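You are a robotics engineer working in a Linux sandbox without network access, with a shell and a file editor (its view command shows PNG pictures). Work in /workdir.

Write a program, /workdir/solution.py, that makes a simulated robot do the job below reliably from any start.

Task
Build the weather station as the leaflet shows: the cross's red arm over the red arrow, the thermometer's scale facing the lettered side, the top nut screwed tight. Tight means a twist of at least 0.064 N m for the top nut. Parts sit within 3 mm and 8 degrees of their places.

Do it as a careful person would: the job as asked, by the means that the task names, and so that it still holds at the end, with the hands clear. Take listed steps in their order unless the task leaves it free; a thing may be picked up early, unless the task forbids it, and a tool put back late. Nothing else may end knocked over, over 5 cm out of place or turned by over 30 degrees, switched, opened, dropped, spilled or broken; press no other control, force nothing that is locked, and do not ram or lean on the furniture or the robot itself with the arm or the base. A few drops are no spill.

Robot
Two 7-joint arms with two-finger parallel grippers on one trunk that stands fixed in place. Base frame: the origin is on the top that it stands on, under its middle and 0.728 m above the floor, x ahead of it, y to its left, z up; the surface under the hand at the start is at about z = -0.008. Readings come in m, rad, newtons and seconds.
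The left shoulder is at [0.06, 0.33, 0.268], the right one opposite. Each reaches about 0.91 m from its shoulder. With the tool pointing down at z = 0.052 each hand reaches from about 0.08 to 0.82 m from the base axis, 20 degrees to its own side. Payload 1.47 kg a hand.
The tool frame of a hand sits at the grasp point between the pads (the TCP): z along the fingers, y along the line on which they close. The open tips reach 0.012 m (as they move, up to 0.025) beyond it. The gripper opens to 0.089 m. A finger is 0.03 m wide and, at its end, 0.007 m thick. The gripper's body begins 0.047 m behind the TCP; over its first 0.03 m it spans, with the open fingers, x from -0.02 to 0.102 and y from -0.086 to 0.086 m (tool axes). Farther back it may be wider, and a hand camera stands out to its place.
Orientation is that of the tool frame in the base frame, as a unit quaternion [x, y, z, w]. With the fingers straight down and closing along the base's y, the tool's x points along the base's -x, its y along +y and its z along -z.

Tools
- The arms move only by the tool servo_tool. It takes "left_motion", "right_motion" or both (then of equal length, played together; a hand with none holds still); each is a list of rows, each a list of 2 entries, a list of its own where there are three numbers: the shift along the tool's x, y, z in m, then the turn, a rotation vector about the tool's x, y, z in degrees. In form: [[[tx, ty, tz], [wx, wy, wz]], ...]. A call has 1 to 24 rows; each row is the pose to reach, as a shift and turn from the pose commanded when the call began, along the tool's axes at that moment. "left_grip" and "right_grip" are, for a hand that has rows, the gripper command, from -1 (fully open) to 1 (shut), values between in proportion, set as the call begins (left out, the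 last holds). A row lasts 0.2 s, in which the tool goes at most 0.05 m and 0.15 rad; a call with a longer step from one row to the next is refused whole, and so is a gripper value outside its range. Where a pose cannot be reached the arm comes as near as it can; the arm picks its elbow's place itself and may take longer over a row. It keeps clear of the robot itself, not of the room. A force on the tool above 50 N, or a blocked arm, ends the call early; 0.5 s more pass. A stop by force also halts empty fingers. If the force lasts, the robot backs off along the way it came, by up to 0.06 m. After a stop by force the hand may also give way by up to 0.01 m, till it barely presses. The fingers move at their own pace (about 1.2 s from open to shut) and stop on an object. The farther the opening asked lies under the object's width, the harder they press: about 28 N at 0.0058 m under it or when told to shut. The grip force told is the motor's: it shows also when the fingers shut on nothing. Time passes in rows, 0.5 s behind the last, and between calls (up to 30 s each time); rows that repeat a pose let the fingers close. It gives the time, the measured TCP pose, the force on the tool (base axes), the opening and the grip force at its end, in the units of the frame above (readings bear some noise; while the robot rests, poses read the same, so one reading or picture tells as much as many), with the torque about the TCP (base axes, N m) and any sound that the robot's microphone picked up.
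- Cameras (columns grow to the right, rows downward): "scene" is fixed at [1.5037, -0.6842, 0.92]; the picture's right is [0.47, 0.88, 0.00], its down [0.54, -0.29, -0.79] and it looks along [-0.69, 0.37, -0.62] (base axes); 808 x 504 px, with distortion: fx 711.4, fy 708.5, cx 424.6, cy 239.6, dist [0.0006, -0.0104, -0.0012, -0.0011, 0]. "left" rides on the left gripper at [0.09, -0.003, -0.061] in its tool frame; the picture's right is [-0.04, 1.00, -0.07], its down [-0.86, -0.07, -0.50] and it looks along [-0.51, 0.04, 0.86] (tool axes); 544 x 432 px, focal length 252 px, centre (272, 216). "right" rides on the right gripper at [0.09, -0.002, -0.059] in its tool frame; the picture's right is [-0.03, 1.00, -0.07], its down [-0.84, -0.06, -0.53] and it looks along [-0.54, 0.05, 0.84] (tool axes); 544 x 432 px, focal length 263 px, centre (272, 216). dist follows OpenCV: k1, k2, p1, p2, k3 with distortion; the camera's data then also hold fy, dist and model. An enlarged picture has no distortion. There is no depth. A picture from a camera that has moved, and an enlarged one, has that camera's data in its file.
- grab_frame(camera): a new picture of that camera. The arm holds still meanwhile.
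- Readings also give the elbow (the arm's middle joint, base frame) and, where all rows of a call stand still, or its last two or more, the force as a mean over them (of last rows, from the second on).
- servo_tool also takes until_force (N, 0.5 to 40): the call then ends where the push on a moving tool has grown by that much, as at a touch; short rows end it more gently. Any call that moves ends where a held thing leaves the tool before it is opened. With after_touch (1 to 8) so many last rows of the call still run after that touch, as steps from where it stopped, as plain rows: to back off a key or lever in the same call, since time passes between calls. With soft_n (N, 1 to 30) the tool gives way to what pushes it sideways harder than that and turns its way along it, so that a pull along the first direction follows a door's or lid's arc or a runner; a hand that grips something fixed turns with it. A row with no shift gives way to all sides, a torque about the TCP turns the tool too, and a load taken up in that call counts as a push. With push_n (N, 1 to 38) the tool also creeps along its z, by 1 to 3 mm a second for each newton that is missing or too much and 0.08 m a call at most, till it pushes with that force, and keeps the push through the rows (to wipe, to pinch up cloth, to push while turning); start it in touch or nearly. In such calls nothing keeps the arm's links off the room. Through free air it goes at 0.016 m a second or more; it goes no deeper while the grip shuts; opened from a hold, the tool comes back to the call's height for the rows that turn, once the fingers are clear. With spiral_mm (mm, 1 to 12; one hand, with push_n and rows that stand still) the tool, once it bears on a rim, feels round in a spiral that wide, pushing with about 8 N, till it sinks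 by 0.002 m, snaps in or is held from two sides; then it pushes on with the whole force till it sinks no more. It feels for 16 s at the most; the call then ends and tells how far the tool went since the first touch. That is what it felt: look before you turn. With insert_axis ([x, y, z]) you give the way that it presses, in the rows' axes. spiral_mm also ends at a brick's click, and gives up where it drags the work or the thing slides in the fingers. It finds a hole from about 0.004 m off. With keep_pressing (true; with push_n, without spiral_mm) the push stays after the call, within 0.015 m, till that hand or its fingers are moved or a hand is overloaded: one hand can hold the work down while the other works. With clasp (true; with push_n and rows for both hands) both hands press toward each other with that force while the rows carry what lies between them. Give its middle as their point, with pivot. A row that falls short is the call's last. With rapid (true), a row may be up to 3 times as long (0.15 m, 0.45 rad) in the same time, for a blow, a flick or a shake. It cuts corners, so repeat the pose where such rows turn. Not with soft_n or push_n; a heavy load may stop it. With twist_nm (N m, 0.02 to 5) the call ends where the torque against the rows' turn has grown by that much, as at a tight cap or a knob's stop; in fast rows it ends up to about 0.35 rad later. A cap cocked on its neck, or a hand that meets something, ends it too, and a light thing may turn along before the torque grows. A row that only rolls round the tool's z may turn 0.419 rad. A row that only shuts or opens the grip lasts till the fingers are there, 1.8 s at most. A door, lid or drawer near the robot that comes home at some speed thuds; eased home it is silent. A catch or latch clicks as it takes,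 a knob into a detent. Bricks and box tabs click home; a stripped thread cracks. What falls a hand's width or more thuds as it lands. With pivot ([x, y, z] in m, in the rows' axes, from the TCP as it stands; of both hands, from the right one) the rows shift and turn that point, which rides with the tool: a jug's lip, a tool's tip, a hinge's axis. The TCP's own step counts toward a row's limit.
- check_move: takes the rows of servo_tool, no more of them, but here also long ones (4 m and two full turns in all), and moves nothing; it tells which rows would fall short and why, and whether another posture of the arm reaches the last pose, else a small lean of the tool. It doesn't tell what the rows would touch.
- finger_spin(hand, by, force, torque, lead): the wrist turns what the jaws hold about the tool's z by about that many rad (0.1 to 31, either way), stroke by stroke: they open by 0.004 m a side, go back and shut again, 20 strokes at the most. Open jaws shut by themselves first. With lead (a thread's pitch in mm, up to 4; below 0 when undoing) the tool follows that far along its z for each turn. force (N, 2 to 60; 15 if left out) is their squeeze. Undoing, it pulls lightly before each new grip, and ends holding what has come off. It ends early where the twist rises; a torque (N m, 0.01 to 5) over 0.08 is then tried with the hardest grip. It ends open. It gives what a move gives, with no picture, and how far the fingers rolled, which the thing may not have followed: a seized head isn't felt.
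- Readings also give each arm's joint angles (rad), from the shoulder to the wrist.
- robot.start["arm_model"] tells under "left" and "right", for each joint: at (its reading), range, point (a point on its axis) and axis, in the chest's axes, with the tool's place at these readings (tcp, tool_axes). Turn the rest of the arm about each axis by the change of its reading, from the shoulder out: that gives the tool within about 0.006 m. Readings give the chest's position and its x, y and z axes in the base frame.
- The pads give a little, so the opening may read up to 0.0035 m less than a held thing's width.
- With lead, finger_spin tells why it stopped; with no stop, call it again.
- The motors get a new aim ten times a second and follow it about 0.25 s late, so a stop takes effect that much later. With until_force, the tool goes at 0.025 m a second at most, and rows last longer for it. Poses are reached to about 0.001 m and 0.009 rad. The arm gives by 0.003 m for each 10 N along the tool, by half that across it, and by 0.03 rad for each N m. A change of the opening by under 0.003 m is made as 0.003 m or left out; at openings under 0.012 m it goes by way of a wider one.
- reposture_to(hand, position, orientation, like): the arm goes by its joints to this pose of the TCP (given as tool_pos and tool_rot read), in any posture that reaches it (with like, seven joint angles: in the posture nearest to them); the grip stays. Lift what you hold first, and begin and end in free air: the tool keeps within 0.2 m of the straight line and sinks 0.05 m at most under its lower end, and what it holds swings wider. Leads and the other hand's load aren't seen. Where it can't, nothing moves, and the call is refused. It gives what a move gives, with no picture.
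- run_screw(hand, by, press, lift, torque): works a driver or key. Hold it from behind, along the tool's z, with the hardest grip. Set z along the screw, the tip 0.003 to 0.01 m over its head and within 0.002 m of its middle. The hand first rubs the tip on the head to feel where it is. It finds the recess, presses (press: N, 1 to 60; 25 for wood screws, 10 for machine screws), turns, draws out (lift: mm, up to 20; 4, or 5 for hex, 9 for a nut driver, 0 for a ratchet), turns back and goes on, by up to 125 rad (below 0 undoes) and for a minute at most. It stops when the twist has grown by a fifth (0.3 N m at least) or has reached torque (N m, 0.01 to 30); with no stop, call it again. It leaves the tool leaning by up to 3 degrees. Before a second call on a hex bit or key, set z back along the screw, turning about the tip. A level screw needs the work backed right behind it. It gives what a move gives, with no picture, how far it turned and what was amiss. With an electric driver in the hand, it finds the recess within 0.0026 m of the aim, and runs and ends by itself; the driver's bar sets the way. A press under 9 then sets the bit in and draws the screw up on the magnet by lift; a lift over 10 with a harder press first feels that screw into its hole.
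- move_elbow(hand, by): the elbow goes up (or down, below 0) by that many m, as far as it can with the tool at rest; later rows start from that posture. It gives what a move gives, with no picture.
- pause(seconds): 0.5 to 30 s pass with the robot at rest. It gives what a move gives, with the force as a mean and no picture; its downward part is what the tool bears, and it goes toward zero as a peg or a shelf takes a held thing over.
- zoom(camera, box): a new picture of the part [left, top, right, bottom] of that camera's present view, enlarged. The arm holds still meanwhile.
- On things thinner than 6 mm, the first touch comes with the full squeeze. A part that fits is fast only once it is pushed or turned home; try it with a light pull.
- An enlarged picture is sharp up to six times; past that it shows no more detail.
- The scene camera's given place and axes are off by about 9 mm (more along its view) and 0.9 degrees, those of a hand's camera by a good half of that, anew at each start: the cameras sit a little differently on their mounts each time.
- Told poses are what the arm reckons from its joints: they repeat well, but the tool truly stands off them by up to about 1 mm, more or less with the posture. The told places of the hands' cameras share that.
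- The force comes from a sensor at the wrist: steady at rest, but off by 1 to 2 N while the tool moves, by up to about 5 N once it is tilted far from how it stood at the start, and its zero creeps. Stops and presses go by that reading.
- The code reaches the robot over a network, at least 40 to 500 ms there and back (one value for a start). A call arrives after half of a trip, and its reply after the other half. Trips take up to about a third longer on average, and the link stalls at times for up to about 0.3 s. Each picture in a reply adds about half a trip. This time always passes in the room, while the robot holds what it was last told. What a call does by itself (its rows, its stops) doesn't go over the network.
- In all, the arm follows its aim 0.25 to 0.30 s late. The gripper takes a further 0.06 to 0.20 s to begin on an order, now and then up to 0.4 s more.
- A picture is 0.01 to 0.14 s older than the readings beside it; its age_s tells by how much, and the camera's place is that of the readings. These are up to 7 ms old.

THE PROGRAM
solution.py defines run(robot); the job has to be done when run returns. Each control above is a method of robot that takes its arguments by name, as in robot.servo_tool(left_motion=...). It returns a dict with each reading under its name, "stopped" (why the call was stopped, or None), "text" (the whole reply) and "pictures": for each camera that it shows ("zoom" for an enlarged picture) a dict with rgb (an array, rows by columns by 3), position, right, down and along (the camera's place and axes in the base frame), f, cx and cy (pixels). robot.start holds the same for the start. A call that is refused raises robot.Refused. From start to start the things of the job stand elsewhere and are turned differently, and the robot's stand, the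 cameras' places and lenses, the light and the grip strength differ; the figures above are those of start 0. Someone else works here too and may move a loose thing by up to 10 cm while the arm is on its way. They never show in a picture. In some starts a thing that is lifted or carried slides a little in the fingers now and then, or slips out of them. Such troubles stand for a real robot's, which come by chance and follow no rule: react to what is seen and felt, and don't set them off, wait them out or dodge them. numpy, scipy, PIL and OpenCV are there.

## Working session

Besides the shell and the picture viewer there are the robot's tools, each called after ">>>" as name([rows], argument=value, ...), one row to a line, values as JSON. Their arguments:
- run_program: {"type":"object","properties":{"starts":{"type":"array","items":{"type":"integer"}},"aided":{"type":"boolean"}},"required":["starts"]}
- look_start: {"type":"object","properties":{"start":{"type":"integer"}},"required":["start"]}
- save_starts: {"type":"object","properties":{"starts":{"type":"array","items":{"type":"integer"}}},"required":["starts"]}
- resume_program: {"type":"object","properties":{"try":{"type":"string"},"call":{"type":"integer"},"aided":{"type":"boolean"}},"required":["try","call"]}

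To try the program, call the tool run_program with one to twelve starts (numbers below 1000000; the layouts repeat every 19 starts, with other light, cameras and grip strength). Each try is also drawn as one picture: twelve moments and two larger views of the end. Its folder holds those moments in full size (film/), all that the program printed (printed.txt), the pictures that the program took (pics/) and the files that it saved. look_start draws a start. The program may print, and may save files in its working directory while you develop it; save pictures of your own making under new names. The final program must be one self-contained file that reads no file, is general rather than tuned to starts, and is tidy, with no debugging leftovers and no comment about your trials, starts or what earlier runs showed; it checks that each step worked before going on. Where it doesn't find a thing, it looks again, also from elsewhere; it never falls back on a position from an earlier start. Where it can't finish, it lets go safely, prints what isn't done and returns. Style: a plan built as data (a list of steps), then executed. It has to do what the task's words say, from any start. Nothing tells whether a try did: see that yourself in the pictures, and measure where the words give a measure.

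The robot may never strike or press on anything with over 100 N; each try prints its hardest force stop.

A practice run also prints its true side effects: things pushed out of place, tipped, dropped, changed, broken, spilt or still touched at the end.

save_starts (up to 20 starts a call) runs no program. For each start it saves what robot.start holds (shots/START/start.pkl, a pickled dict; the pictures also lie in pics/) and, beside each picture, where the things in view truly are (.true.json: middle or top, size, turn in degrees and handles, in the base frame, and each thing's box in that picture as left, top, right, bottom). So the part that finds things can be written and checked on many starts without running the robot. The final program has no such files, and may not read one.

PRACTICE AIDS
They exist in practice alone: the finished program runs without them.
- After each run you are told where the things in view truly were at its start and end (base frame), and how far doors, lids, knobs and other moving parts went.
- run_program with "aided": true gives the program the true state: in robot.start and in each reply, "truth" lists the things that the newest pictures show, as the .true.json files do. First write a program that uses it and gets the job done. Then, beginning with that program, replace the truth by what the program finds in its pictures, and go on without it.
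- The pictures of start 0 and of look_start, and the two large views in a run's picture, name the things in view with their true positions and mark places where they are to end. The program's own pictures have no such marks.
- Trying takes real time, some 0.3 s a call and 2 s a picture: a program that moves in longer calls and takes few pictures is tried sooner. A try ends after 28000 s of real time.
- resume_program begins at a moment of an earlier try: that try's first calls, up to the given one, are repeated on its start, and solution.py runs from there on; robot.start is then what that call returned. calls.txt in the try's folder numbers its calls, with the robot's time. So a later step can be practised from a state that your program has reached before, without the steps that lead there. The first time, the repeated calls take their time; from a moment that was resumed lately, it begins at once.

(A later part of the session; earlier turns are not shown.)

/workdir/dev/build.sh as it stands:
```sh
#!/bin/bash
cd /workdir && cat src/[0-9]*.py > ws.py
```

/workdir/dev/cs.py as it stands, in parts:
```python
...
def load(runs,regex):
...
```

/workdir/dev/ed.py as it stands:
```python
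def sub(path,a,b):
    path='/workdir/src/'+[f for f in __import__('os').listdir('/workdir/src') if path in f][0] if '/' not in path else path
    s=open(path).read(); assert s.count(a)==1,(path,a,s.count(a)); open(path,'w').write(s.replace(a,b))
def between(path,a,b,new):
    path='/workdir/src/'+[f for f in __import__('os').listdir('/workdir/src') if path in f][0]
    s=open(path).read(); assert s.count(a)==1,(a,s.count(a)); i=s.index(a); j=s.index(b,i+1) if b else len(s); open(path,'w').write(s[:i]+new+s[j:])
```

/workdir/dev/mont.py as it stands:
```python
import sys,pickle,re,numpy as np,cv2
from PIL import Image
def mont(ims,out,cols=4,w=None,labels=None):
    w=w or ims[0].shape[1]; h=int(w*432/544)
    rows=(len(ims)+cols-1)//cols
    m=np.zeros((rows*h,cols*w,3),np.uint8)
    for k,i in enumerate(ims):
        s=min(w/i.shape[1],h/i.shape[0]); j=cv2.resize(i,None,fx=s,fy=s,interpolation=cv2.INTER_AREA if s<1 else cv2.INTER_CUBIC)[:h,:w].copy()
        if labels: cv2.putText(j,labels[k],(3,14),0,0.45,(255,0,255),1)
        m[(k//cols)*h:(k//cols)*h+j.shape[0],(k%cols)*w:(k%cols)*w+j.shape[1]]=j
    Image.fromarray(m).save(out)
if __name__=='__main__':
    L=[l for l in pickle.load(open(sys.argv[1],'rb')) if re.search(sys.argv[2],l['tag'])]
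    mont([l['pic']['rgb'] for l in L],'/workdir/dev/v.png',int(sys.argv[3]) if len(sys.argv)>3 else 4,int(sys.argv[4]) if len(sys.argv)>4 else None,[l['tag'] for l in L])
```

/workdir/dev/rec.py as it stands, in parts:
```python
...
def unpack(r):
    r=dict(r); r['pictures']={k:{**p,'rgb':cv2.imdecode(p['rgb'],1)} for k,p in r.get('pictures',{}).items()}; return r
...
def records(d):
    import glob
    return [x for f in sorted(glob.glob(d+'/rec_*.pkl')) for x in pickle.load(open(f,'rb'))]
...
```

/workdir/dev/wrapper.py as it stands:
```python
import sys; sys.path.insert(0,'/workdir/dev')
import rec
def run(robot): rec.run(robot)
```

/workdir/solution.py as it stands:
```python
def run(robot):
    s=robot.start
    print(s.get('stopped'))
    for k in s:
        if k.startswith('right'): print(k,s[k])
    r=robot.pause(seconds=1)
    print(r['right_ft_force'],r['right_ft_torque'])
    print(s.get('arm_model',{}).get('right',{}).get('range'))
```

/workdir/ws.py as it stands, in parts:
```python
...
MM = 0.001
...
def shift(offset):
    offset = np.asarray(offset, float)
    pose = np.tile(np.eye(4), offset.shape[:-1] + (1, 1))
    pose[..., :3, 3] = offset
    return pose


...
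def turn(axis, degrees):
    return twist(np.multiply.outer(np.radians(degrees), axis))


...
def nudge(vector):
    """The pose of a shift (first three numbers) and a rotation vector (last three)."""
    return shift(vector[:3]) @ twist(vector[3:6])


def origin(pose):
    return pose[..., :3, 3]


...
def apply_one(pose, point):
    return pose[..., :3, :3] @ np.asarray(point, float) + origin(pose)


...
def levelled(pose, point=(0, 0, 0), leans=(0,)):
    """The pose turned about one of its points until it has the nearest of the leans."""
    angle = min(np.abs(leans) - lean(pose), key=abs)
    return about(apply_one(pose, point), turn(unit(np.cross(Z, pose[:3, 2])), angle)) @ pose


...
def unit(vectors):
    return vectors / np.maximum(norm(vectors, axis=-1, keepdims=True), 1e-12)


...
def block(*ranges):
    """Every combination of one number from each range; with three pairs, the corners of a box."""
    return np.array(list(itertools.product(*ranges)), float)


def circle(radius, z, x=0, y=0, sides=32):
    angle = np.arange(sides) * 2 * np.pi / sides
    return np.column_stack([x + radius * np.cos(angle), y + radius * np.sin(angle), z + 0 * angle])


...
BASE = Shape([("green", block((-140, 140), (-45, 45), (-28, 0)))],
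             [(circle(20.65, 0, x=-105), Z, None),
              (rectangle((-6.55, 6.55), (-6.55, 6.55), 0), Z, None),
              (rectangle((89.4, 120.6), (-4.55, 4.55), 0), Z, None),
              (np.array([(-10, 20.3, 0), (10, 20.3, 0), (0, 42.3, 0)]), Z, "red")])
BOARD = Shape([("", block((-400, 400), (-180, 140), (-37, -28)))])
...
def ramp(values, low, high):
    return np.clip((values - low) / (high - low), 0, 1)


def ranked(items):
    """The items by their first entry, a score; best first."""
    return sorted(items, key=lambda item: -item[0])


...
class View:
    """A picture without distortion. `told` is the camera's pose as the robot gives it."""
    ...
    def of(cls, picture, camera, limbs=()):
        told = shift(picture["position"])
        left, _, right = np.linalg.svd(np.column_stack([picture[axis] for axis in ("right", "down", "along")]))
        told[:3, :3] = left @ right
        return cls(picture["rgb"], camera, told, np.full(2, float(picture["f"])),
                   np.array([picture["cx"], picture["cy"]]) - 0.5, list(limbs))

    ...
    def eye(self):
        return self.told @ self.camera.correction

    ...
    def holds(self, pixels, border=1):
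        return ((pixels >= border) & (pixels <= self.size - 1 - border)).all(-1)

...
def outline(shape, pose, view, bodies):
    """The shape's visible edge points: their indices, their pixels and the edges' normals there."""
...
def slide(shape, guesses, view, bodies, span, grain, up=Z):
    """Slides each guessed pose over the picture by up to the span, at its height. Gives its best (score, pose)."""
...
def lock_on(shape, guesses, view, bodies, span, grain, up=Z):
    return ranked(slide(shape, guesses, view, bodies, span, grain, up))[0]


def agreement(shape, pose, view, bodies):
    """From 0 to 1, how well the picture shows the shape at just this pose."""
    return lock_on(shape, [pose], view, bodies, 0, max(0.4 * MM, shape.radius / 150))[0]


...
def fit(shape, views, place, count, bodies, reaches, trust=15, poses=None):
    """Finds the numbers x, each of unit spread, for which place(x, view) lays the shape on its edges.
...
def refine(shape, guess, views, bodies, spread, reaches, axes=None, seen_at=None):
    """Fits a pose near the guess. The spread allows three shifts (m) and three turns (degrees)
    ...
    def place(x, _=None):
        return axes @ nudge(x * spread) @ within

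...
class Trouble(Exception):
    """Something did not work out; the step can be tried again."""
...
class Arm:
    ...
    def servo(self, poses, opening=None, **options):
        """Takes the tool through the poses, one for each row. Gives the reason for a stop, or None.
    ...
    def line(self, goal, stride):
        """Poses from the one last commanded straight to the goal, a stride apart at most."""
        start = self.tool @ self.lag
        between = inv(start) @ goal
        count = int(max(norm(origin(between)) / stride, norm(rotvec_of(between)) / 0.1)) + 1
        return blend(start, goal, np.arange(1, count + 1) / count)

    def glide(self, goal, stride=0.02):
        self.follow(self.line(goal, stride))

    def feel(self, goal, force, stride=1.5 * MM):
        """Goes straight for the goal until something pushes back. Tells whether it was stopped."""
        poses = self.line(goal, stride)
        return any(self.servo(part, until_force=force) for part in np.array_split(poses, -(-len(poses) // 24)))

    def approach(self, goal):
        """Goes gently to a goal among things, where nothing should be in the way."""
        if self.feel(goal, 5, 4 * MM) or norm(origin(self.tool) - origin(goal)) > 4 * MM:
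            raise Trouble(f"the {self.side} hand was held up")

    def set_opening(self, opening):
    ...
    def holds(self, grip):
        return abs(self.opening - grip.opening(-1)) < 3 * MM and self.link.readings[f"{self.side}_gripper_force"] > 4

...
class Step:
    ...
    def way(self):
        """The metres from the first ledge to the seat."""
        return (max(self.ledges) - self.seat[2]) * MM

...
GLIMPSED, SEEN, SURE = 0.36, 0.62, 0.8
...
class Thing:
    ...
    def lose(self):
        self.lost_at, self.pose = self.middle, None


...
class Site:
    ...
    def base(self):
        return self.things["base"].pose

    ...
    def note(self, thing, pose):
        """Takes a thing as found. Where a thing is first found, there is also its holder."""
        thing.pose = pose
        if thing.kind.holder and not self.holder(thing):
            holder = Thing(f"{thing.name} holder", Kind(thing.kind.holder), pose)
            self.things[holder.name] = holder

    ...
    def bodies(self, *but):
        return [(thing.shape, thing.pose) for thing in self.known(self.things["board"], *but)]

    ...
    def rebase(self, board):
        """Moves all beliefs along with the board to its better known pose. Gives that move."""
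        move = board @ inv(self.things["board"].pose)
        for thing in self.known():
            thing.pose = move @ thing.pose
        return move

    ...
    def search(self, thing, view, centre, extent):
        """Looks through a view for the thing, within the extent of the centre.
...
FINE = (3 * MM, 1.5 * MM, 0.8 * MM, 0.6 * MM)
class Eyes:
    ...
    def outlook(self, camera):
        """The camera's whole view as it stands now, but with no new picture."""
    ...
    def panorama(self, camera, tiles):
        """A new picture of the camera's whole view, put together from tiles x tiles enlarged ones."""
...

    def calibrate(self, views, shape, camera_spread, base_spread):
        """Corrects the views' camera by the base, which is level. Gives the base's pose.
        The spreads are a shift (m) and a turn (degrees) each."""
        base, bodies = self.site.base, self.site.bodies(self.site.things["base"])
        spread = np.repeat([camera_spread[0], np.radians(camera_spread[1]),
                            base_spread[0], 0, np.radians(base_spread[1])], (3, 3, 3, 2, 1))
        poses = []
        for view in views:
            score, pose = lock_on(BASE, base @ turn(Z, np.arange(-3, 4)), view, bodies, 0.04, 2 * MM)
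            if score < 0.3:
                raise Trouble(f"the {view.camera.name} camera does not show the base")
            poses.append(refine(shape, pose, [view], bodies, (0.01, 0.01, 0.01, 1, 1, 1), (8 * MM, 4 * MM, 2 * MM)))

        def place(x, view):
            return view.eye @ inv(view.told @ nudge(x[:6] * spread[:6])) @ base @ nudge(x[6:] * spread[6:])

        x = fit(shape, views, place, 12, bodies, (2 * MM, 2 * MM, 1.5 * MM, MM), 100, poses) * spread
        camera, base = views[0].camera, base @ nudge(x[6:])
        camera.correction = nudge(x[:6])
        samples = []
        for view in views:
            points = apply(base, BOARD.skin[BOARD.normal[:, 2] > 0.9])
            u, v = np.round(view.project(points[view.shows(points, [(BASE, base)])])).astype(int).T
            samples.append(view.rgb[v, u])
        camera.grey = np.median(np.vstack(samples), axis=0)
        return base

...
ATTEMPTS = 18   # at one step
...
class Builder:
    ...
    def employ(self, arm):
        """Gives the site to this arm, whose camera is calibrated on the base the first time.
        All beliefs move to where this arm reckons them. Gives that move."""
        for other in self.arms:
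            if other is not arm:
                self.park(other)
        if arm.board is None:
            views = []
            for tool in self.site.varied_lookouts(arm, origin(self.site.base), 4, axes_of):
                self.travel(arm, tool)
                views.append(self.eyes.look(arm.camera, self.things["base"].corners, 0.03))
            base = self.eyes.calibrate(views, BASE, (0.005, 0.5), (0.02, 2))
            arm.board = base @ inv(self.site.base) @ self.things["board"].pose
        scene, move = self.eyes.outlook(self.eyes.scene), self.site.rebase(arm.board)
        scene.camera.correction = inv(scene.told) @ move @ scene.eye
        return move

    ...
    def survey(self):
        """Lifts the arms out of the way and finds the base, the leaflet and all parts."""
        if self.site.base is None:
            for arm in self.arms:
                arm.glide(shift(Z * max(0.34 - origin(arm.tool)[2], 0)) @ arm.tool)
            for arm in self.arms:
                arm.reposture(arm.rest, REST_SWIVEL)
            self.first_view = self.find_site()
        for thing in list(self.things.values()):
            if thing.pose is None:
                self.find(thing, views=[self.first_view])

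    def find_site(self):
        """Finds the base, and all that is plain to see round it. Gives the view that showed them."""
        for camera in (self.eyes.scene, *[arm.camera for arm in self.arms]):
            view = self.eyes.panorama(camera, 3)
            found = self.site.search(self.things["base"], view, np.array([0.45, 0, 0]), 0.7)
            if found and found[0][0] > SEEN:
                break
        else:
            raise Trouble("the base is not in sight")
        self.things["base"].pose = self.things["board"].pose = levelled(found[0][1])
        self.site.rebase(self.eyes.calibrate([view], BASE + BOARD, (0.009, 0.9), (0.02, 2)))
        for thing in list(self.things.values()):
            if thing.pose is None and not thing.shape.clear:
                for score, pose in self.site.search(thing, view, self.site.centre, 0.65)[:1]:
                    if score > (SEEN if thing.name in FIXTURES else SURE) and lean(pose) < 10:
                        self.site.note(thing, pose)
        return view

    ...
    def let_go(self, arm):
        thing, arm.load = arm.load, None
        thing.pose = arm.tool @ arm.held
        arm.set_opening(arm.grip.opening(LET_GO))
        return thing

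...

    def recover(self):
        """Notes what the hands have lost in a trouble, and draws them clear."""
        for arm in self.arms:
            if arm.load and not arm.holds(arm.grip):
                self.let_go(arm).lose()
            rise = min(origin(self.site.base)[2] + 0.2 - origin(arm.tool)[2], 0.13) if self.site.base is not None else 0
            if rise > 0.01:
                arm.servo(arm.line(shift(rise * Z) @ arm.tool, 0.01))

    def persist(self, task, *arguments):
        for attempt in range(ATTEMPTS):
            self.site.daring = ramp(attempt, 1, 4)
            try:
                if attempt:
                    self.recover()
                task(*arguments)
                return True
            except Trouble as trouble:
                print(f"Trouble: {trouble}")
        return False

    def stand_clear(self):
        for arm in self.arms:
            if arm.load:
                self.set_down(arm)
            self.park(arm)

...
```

```bash
cd /workdir && cat > dev/cal_get.py <<'E'
import rec,glob,re,pickle,os,numpy as np
out=[]
for d in sorted(glob.glob('/workdir/runs/02[05]_*')+glob.glob('/workdir/runs/03[24]_*')+glob.glob('/workdir/runs/029*')):
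    L=[(int(m[1]),m[2]) for m in re.finditer(r'\[ *(\d+) t\d+ c\d+\] calib (left|right)',open(d+'/out.txt').read())]
    R=rec.records(d); S=sorted(glob.glob(d+'/state_*.pkl'))
    for n,side in L:
        Z=[r[2] for r in R[:n+1] if r[0]=='zoom' and r[1]['camera']==side][-4:]
        st=[s for s in S if int(s[-8:-4])<=n][-1:] or S[:1]
        st=pickle.load(open(st[0],'rb')) if 0 else st[0]
        T=[t for r in R if isinstance(r[2],dict) for t in r[2].get('truth',[]) if t['name']=='weather station base']
        out.append(dict(run=os.path.basename(d),side=side,views=Z,start=R[0][2],state=st,truth=T[0] if T else None))
pickle.dump(out,open('/tmp/cal.pkl','wb')); print(len(out))
E
dev/py cal_get.py
cat > dev/cal.py <<'E'
import cs,rec,pickle,types,sys,time; from ws import *; import ws
rng=np.random.default_rng(int(sys.argv[1])); bad=0;N=0;mins=[];t0=time.time()
for c in pickle.load(open('/tmp/cal.pkl','rb'))[int(sys.argv[1])%2::2]:
    st=pickle.load(open(c['state'],'rb'))
    b=Builder(types.SimpleNamespace(start=rec.unpack(c['start']))); arm=b.arms[c['side']=='right']
    for n,d in st['things'].items():
        if n not in b.things: b.site.note(b.things[n[:-7]],d['pose'])
    for n,d in st['things'].items(): b.things[n].pose=d['pose']
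    keep=b.things['board'].pose; res=[]
    for k in range(4):
        arm.camera.correction=np.eye(4); arm.camera.grey=None
        e=nudge(np.r_[rng.normal(0,[.003,.003,.008]),np.radians(rng.normal(0,.3,3))]*(k>0))
        b.site.rebase(shift(rng.normal(0,[.006,.006,.012])*(k>0))@keep)
        views=[]
        for r in c['views']:
            r=rec.unpack(r); b.link.readings.update(r); v=View.of(r['pictures']['zoom'],arm.camera,b.eyes.outlook(arm.camera).limbs); v.told=v.told@e; views.append(v)
        try: base=b.eyes.calibrate(views,BASE,(0.005,0.5),(0.02,2))
        except Trouble as t: print(c['run'],c['side'],k,t); bad+=1; continue
        b.site.rebase(base@inv(b.site.base)@b.things['board'].pose)
        a=[agreement(BASE,base,v,b.site.bodies(b.things['base'])) for v in views]
        res.append(origin(base)); N+=1
        off=(origin(base)-res[0])*1e3; er=(apply_one(base,BASE.middle)-c['truth']['centre'])*1e3 if c['truth'] else off
        if norm(off)>1.5 or abs(er[2])>2.5 or min(a)<.8: bad+=1; print(c['run'],c['side'],k,off.round(1),er.round(1),np.round(a,2))
        else: mins.append(min(a))
print('bad',bad,'of',N,'min agreement of good',np.percentile(mins,[0,5,50]).round(2),round((time.time()-t0)/N,1),'s each')
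E
export OMP_NUM_THREADS=1 OPENBLAS_NUM_THREADS=1; (dev/py cal.py 0 >/tmp/a.txt 2>&1 & dev/py cal.py 1 > /tmp/b.txt 2>&1; wait); cat /tmp/a.txt /tmp/b.txt
```

```text
55
020_start106 left 2 [ 1.9  1.  -0.1] [ 1.8  0.  -1.3] [0.94 0.94 0.93 0.93]
020_start99 right 1 [-0.2 -0.2  3.3] [-0.5 -0.6  3.4] [0.92 0.96 0.93 0.91]
020_start99 right 2 [-0.2  0.2 -1.5] [-0.5 -0.2 -1.4] [0.97 0.97 0.96 0.93]
025_start209 right 1 [2.3 1.3 9.8] [2.3 1.2 9.2] [0.98 0.97 0.98 0.49]
025_start209 right 2 [-2.3 -1.2 -9.1] [-2.4 -1.3 -9.7] [0.97 0.97 0.98 0.56]
025_start209 right 3 [-1.9 -1.  -7.5] [-2.  -1.1 -8.1] [0.98 0.97 0.98 0.59]
032_start403 right 1 [-1.1  1.2 -7.7] [-0.7  0.9 -9.1] [0.96 0.73 0.95 0.7 ]
032_start403 right 2 [-2.8  7.1 18.2] [-2.4  6.9 16.9] [0.54 0.55 0.49 0.59]
034_start420 right 3 [-0.  -0.5 -1.6] [-0.3 -0.1 -1.6] [0.94 0.99 0.98 0.98]
bad 9 of 112 min agreement of good [0.86 0.87 0.97] 0.4 s each
020_start113 left 2 [-1.3 -0.   1.5] [-1.4  0.   1.9] [0.77 0.77 0.75 0.85]
020_start99 left 3 [-0.5 -0.9  3. ] [-0.8 -1.9  4.1] [0.91 0.97 0.98 0.86]
025_start201 left 1 [-0.4 -0.4 -2.9] [-0.8 -0.7 -3.6] [0.65 0.69 0.73 0.69]
025_start208 left 3 [-0.  -2.4 10.9] [ 0.1 -3.1 11.4] [0.84 0.69 0.78 0.54]
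025_start213 left 3 [-0.3 -0.8  2.8] [-1.5 -0.9  5. ] [0.92 0.98 0.98 0.91]
025_start218 right 1 [-0.8 -0.5  8.7] [-0.6 -0.4  9.1] [0.7  0.53 0.63 0.67]
025_start218 right 2 [-0.5  0.9 -2.9] [-0.3  1.1 -2.5] [0.97 0.81 0.97 0.77]
bad 7 of 108 min agreement of good [0.85 0.91 0.97] 0.4 s each
```

```bash
cd /workdir && cat > /tmp/e.py <<'E'
from ed import *
between('70','    def calibrate(self','        def place(x, view):','''    def calibrate(self, views, shape, error):
        """Corrects the views' camera, which may be off by the error (m, degrees), by the base, which is level.
        Gives the base's pose."""
        base, bodies = self.site.base, self.site.bodies(self.site.things["base"])
        spread = np.repeat([error[0], 2 * error[0], np.radians(error[1]), 0.02, 0, np.radians(2)], (2, 1, 3, 3, 2, 1))
        heights, turns = block(np.arange(-3, 4) * 0.012, range(-3, 4)).T
        guesses = shift(np.outer(heights, Z)) @ base @ turn(Z, turns)
        poses = []
        for view in views:
            fitted = [refine(shape, pose, [view], bodies, (0.01, 0.01, 0.01, 1, 1, 1), (6 * MM, 4 * MM, 2 * MM, MM))
                      for _, pose in ranked(slide(BASE, guesses, view, bodies, 0.05, 2 * MM))[:3]]
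            poses.append(max(fitted, key=lambda pose: agreement(BASE, pose, view, bodies)))

''')
sub('70','''        camera.correction = nudge(x[:6])
''','''        camera.correction = nudge(x[:6])
        if min(agreement(BASE, base, view, bodies) for view in views) < SURE - 0.4 * self.site.daring:
            raise Trouble(f"the {camera.name} camera does not show the base clearly")
''')
sub('80','self.eyes.calibrate(views, BASE, (0.005, 0.5), (0.02, 2))','self.eyes.calibrate(views, BASE, (0.005, 0.5))')
sub('80','self.eyes.calibrate([view], BASE + BOARD, (0.009, 0.9), (0.02, 2))','self.eyes.calibrate([view], BASE + BOARD, (0.007, 0.9))')
E
dev/py /tmp/e.py && bash dev/build.sh; sed -i 's/(0.005,0.5),(0.02,2))/(0.005,0.5))/' dev/cal.py dev/cal420.py
export OMP_NUM_THREADS=1 OPENBLAS_NUM_THREADS=1; (dev/py cal.py 0 >/tmp/a.txt 2>&1 & dev/py cal.py 1 > /tmp/b.txt 2>&1; wait); cat /tmp/a.txt /tmp/b.txt;  dev/py cal420.py | tail -4
```

```text
025_start209 right 2 the right camera does not show the base clearly
025_start209 right 3 the right camera does not show the base clearly
032_start409 left 1 the left camera does not show the base clearly
032_start409 left 2 the left camera does not show the base clearly
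032_start409 left 3 the left camera does not show the base clearly
bad 5 of 107 min agreement of good [0.87 0.94 0.97] 1.8 s each
025_start218 right 3 the right camera does not show the base clearly
032_start405 left 1 the left camera does not show the base clearly
032_start409 right 3 [ 0.7  0.2 -2. ] [ 0.9  0.5 -2.6] [0.97 0.95 0.9  0.89]
bad 3 of 106 min agreement of good [0.85 0.92 0.97] 1.7 s each
-0.005 0.005 [ -0.2  -5.3 -18.7] [ 0.1 -0.8  0.5] [ 491.7 -123.2   31.6] [0.95 0.99 0.98 0.98]
0.005 0.005 [ -0.5  -5.2 -17.5] [ 0.2 -0.7  0.3] [ 491.8 -123.5   30.6] [0.97 0.99 0.98 0.98]
-0.005 0.01 [ -0.6  -5.1 -17.5] [ 0.2 -0.7  0.3] [ 491.8 -123.5   30.6] [0.97 0.99 0.98 0.98]
0.005 0.01 [ -0.5  -5.2 -17.5] [ 0.2 -0.7  0.3] [ 491.8 -123.5   30.6] [0.97 0.99 0.98 0.98]
```

```bash
cd /workdir && python - <<'E'
s=open('dev/cal.py').read()
s=s.replace("rng=np","ofit=ws.fit; LAST={}\ndef fit2(shape,views,place,count,bodies,reaches,trust=15,poses=None):\n    x=ofit(shape,views,place,count,bodies,reaches,trust,poses)\n    if count==12: LAST.update(views=views,poses=poses or [place(x,v) for v in views],bodies=bodies,end=[place(x,v) for v in views],x=x)\n    return x\nws.fit=fit2\nrng=np",1)
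s=s.replace("print(c['run'],c['side'],k,t); bad+=1; continue","""
            arm.camera.correction=np.eye(4); print(c['run'],c['side'],k,(origin(e)*1e3).round(),LAST['x'].round(1)); bad+=1
            for v,p,q in zip(LAST['views'],LAST['poses'],LAST['end']): print('   ',round(agreement(BASE,p,v,LAST['bodies']),2),round(agreement(BASE,q,v,LAST['bodies']),2),(origin(p)*1e3).round(),len(outline(BASE,p,v,LAST['bodies'])[0]),len(outline(BASE,p,v,[])[0]))
            continue""")
open('dev/cal.py','w').write(s)
E
export OMP_NUM_THREADS=1 OPENBLAS_NUM_THREADS=1; (dev/py cal.py 0 >/tmp/a.txt 2>&1 & dev/py cal.py 1 > /tmp/b.txt 2>&1; wait); cat /tmp/a.txt /tmp/b.txt
```

```text
025_start209 right 2 [ 3. -1. -7.] [-1.3 -0.   1.  -0.1 -0.  -0.5 -0.  -0.2 -1.1  0.   0.  -0.2]
    0.98 0.98 [ 508. -115.   34.] 184 189
    0.97 0.97 [ 518. -115.   31.] 177 189
    0.98 0.98 [ 517. -105.   31.] 183 189
    0.72 0.64 [ 499. -107.   30.] 197 214
025_start209 right 3 [ 2.  3. -4.] [-0.7 -0.6 -0.2 -1.1 -0.7  0.7  0.4  0.2 -0.6  0.   0.  -0.4]
    0.97 0.97 [ 508. -112.   32.] 184 189
    0.97 0.97 [ 514. -115.   30.] 181 189
    0.97 0.97 [ 517. -109.   29.] 184 189
    0.65 0.74 [ 520. -103.   21.] 204 214
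032_start409 left 1 [  3.   2. -13.] [-1.2 -0.9  1.4  1.   0.6 -0.3 -0.3  0.  -0.2  0.   0.   0.1]
    0.97 0.97 [ 567. -308.   39.] 234 246
    0.96 0.96 [ 564. -312.   41.] 201 246
    0.89 0.89 [ 568. -316.   43.] 159 189
    0.65 0.83 [ 579. -315.   39.] 170 214
032_start409 left 2 [-3.  1. -5.] [ 0.  -0.5  0.6  1.5  1.4 -0.7 -0.   0.   0.7  0.   0.   0.1]
    0.98 0.98 [ 572. -318.   37.] 232 246
    0.68 0.68 [ 574. -310.   36.] 216 246
    0.91 0.92 [ 568. -310.   33.] 169 189
    0.45 0.74 [ 570. -335.   28.] 159 214
032_start409 left 3 [-1. -3. -7.] [-0.4  0.2  0.9  0.9  1.6 -1.1 -0.   0.8  0.6  0.   0.   0.1]
    0.56 0.97 [ 599. -335.    5.] 241 246
    0.67 0.67 [ 573. -316.   37.] 205 246
    0.87 0.87 [ 574. -312.   35.] 167 189
    0.39 0.71 [ 573. -328.   22.] 166 214
bad 5 of 107 min agreement of good [0.87 0.94 0.97] 1.8 s each
025_start218 right 3 [ 1.  1. 15.] [ 0.6  0.7 -1.3  0.8 -0.   1.3 -0.6 -0.1  0.7  0.   0.  -0.1]
    0.98 0.98 [ 509. -346.   11.] 189 189
    0.97 0.96 [ 513. -337.   18.] 205 205
    0.97 0.85 [ 501. -347.   13.] 246 246
    0.59 0.71 [ 504. -331.   44.] 210 210
032_start405 left 1 [ -0.  -8. -14.] [ 0.4  1.1  3.4 -0.2 -2.3 -2.9 -0.1 -0.5 -1.2  0.   0.   0.2]
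    0.72 0.77 [446. -14.  51.] 246 246
    0.66 0.65 [479. -52.  60.] 189 189
    0.6 0.65 [522. -23.  58.] 231 231
    0.98 0.73 [484.  -8.  44.] 241 241
032_start409 right 3 [ 0.7  0.2 -2. ] [ 0.9  0.5 -2.6] [0.97 0.95 0.9  0.89]
bad 3 of 106 min agreement of good [0.85 0.92 0.97] 1.8 s each
```

```bash
cd /workdir && cat dev/rp.py | grep -n "def " ; python - <<'E'
s=open('/workdir/dev/cal.py').read()
s=s.replace("            continue\n","""            for v,p in zip(LAST['views'],LAST['poses']):
                if agreement(BASE,p,v,LAST['bodies'])<.8:
                    im=v.rgb[...,::-1].copy()
                    for u in outline(BASE,p,v,LAST['bodies'])[1]: cv2.circle(im,tuple(np.round(u).astype(int).tolist()),1,(0,0,255),-1)
                    LAST['n']=LAST.get('n',0)+1; cv2.imwrite(f'/tmp/cal_{sys.argv[1]}_{LAST["n"]:02d}.png',im)
            continue
""",1)
open('/workdir/dev/cal.py','w').write(s)
E
export OMP_NUM_THREADS=1 OPENBLAS_NUM_THREADS=1; (dev/py cal.py 0 >/tmp/a.txt 2>&1 & dev/py cal.py 1 > /tmp/b.txt 2>&1; wait); python - <<'E'
import cv2,numpy as np
im=[cv2.imread(f'/tmp/cal_{n}.png') for n in('0_01','0_03','0_04','1_01','1_02','1_03')]
cv2.imwrite('/workdir/dev/v.png',np.vstack([np.hstack(im[:3]),np.hstack(im[3:])]))
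E
```

```text
5:def cases(run,stop=None):
9:        def add(kind,self,th,guess,views,pose,**k):
16:        def done(x,self,arm,step):
32:def draw(ws,shape,pose,view,bodies=(),size=400,border=.012):
```

View /workdir/dev/v.png

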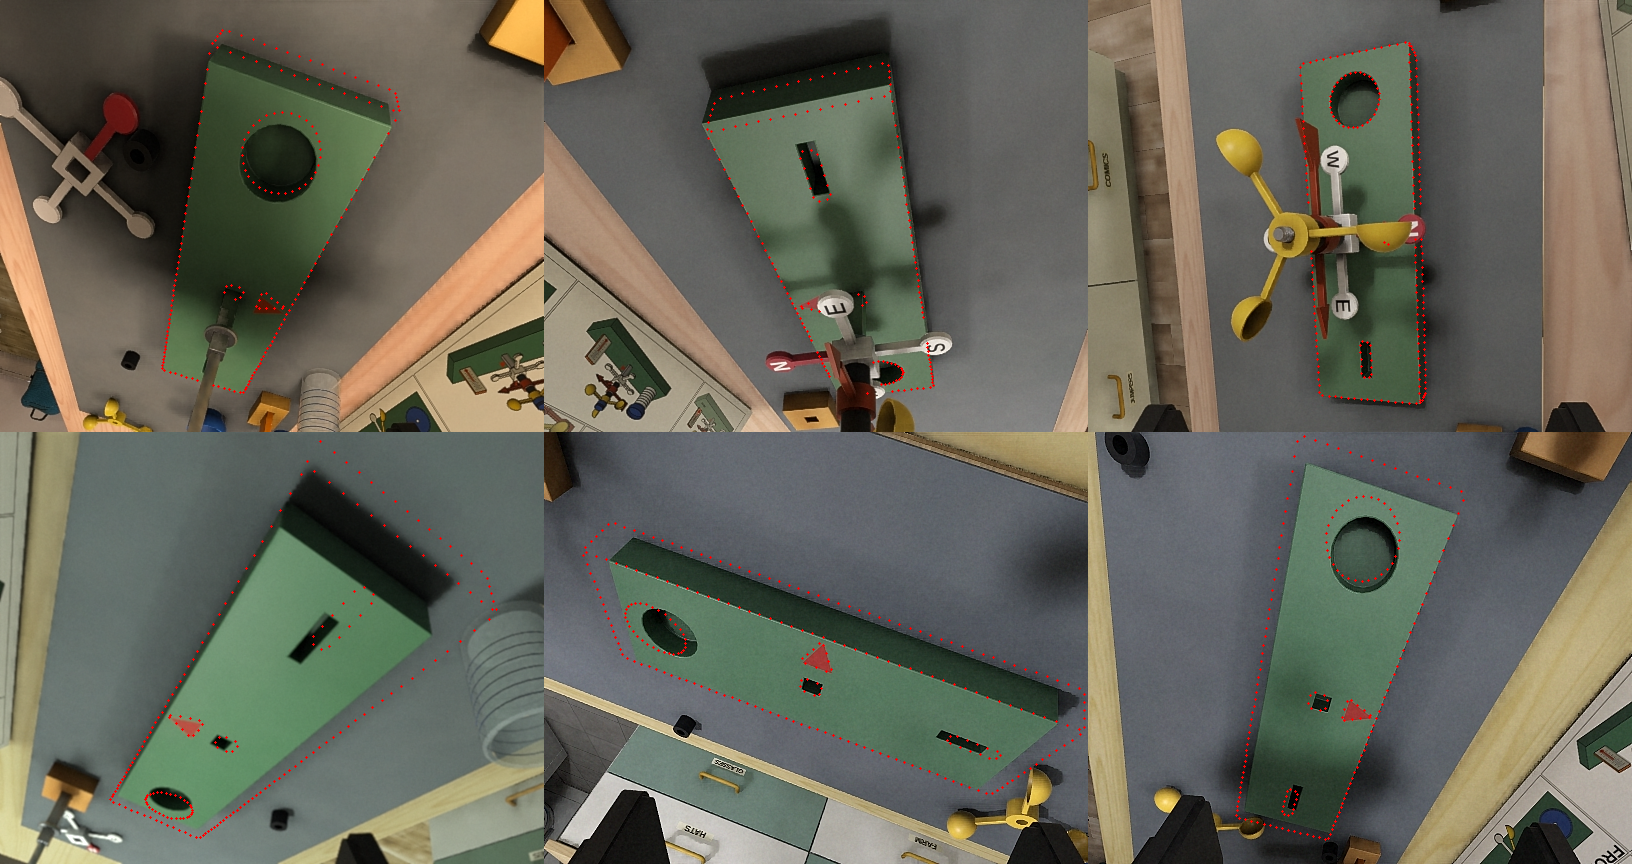

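```bash
cd /workdir && cat > /tmp/e.py <<'E'
from ed import *
between('70','    def calibrate(self','        samples = []','''    def base_agreement(self, pose, view):
        """How well a view shows the base at a pose, with all other things moved along with it."""
        move = pose @ inv(self.site.base)
        bodies = [(shape, move @ other) for shape, other in self.site.bodies(self.site.things["base"])]
        return agreement(BASE, pose, view, bodies)

    def base_as_seen(self, shape, view, bodies):
        """The pose at which a view of a camera that is not yet calibrated shows the base."""
        depths, turns = block(np.arange(-3, 4) * 0.012, range(-2, 3)).T
        locked, fitted = self.site.base, []
        for span in (0.05, 0.015, 0.015):
            guesses = shift(np.outer(depths, unit(origin(locked - view.eye)))) @ locked @ turn(Z, turns)
            locked = lock_on(BASE, guesses, view, bodies, span, 2 * MM)[1]
            fitted.append(refine(shape, locked, [view], bodies, (0.01, 0.01, 0.01, 1, 1, 1), (8 * MM, 4 * MM, *FINE)))
        return max(fitted, key=lambda pose: self.base_agreement(pose, view))

    def calibrate(self, views, shape, error):
        """Corrects the views' camera, which may be off by the error (m, degrees), by the base, which is level.
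        Gives the base's pose."""
        base, bodies = self.site.base, self.site.bodies(self.site.things["base"])
        spread = np.repeat([error[0], 2 * error[0], np.radians(error[1]), 0.02, 0, np.radians(2)], (2, 1, 3, 3, 2, 1))
        poses = [self.base_as_seen(shape, view, bodies) for view in views]

        def place(x, view):
            return view.eye @ inv(view.told @ nudge(x[:6] * spread[:6])) @ base @ nudge(x[6:] * spread[6:])

        x = fit(shape, views, place, 12, bodies, (2 * MM, 2 * MM, 1.5 * MM, MM), 100, poses) * spread
        camera, base = views[0].camera, base @ nudge(x[6:])
        camera.correction = nudge(x[:6])
        if min(self.base_agreement(base, view) for view in views) < SURE - 0.4 * self.site.daring:
            raise Trouble(f"the {camera.name} camera does not show the base clearly")
''')
E
dev/py /tmp/e.py && bash dev/build.sh
export OMP_NUM_THREADS=1 OPENBLAS_NUM_THREADS=1; (dev/py cal.py 0 >/tmp/a.txt 2>&1 & dev/py cal.py 1 > /tmp/b.txt 2>&1; wait); cat /tmp/a.txt /tmp/b.txt
```

```text
034_start420 right 3 [-0.  -0.5 -1.5] [-0.3 -0.1 -1.5] [0.95 0.99 0.98 0.98]
bad 1 of 112 min agreement of good [0.86 0.87 0.97] 2.7 s each
bad 0 of 108 min agreement of good [0.85 0.92 0.97] 2.7 s each
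```

```bash
cd /workdir && cat > /tmp/e.py <<'E'
from ed import *
sub('40','''        """Goes gently to a goal among things, where nothing should be in the way."""
        if self.feel(goal, 5, 4 * MM) or norm(origin(self.tool) - origin(goal)) > 4 * MM:
            raise Trouble(f"the {self.side} hand was held up")
''','''        """Goes gently to a goal among things. Only a touch at the very end does no harm."""
        touched = self.feel(goal, 5, 4 * MM)
        if norm(origin(self.tool) - origin(goal)) > (2.5 if touched else 4) * MM:
            raise Trouble(f"the {self.side} hand was held up")
        if touched:
            self.servo([self.tool @ shift(-2 * MM * Z)])
''')
sub('80','''        if self.site.base is None:
            for arm in self.arms:
                arm.glide(''','''        if self.first_view is None:
            for arm in self.arms:
                arm.glide(''')
between('80','    def recover(self):','    def stand_clear','''    def recover(self):
        """Notes what the hands have lost in a trouble, and draws them clear."""
        clear = 0.2 + (0 if self.site.base is None else origin(self.site.base)[2])
        for arm in self.arms:
            if arm.load and not arm.holds(arm.grip):
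                self.let_go(arm).lose()
            if (rise := min(clear - origin(arm.tool)[2], 0.13)) > 0.01:
                arm.servo(arm.line(shift(rise * Z) @ arm.tool, 0.01))

    def persist(self, task, *arguments):
        """Tries a task again and again, with smaller margins and, now and then, newly calibrated cameras."""
        for attempt in range(ATTEMPTS):
            self.site.daring = ramp(attempt, 1, 4)
            if attempt % 5 == 4:
                for arm in self.arms:
                    arm.board = None
            try:
                if attempt:
                    self.recover()
                task(*arguments)
                return True
            except Trouble as trouble:
                print(f"Trouble: {trouble}")
        return False

''')
E
dev/py /tmp/e.py && bash dev/build.sh; ls shots | tr '\n' ' '; ls shots/300; grep -h "calib scene" runs/0[23]*/out.txt | wc -l
cat > dev/cal_s.py <<'E'
import cs,rec,glob,sys,re; from ws import *; import ws
for d in sorted(glob.glob('/workdir/runs/02[05]_*')+glob.glob('/workdir/runs/03[24]_*')+glob.glob('/workdir/runs/029*'))[int(sys.argv[1])::2]:
    import pickle,types
    R=pickle.load(open(d+'/rec_000.pkl','rb')); Zs=[r for r in R if r[0]=='zoom'][:9]; it=iter(Zs)
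    rb=types.SimpleNamespace(start=rec.unpack(R[0][2]),zoom=lambda **k:rec.unpack(next(it)[2]),Refused=KeyError); b=Builder(rb)
    b.link.readings.update(rec.unpack(Zs[0][2])); v=b.eyes.panorama(b.eyes.scene,3)
    f=b.site.search(b.things['base'],v,np.array([.45,0,0]),.7); b.things['base'].pose=b.things['board'].pose=levelled(f[0][1])
    T=[t for r in R if isinstance(r[2],dict) for t in r[2].get('truth',[]) if t['name']=='weather station base']
    try: base=b.eyes.calibrate([v],BASE+BOARD,(0.007,.9))
    except Trouble as t: print(d,t); continue
    old=np.array(re.search(r'calib scene.*\] \((.*?)\)',open(d+'/out.txt').read())[1].split(),float); tr=np.array(T[0]['centre'])*1e3+(0,0,14) if T else old
    print(d[14:],round(b.eyes.base_agreement(base,v),2),(origin(base)*1e3-tr).round(),(old-tr).round())
E
export OMP_NUM_THREADS=1 OPENBLAS_NUM_THREADS=1; (dev/py cal_s.py 0 >/tmp/a.txt 2>&1 & dev/py cal_s.py 1 > /tmp/b.txt 2>&1; wait); cat /tmp/a.txt /tmp/b.txt
```

```text
0 1 10 1000 1001 11 12 13 14 15 16 17 18 19 2 20 3 300 301 302 303 304 305 306 307 308 309 310 311 312 313 314 315 316 317 318 319 37 38 4 5 54321 56 6 7 8 9 pics
start.pkl
43
020_start100 0.97 [-6. 10. 11.] [-4. 11. 11.]
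020_start102 0.98 [-20.  -2.  -8.] [-19.  -6.  -4.]
020_start106 0.86 [-5. 16. -1.] [-6. 16. -3.]
020_start110 0.95 [-11.  -9.  -3.] [-12.  -8.  -1.]
020_start113 0.98 [-10.   2.  -2.] [-9.  1. -2.]
020_start98 0.96 [ -6. -10.  -2.] [ -6. -10.  -3.]
025_start200 0.98 [7. 9. 3.] [ 6. 10.  1.]
025_start208 0.96 [-9. -3. -5.] [-20.  -2.   5.]
025_start213 0.97 [ 1. 17. -2.] [ 2. 17. -1.]
029_start399 0.97 [-2.  5.  8.] [-1.  4.  8.]
032_start102 0.98 [-20.  -2.  -8.] [-19.  -6.  -4.]
032_start108 0.97 [4. 2. 2.] [6. 1. 4.]
032_start405 0.93 [-11.  -6.  -3.] [-11.  -6.  -2.]
032_start409 0.92 [-8. -4. -3.] [-11.  -2.   2.]
034_start420 0.97 [-2. -1. 10.] [-0. -0. 11.]
020_start101 0.98 [-21.  10.  -6.] [-20.  11.  -5.]
020_start103 0.97 [-7.  7. -6.] [-6.  7. -7.]
020_start108 0.97 [5. 2. 2.] [6. 1. 4.]
020_start112 0.96 [-4.  5. -4.] [-4.  5. -2.]
020_start97 0.96 [-3. -6.  6.] [-1. -4. 12.]
020_start99 0.97 [  2. -14.   2.] [  2. -14.   2.]
025_start201 0.96 [-21.   9.  -6.] [-25.   7.  -0.]
025_start209 0.97 [-11.  -8.  -2.] [-10.  -8.  -0.]
025_start218 0.98 [-13.  11.   0.] [-14.  11.  -0.]
029_start402 0.98 [ 1.  4. 11.] [ -2.  -1. -11.]
032_start106 0.86 [-6. 16. -1.] [-6. 16. -3.]
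032_start403 0.96 [ 4. -4.  5.] [ 5. -4.  7.]
032_start406 0.97 [-2. -6. -7.] [-2. -7. -7.]
032_start99 0.97 [  2. -14.   2.] [  2. -14.   2.]
```

```bash
cd /workdir && cat > /tmp/e.py <<'E'
from ed import *
sub('80','''            if attempt % 5 == 4:
                for arm in self.arms:
                    arm.board = None
''','''            for arm in self.arms:
                if attempt % 5 == 4 and not arm.load:
                    arm.board = None
''')
E
dev/py /tmp/e.py && bash dev/build.sh; awk 'length>120{print FILENAME": "FNR": "length}' src/*.py; cp dev/wrapper.py solution.py
```

```text
(no output)
```

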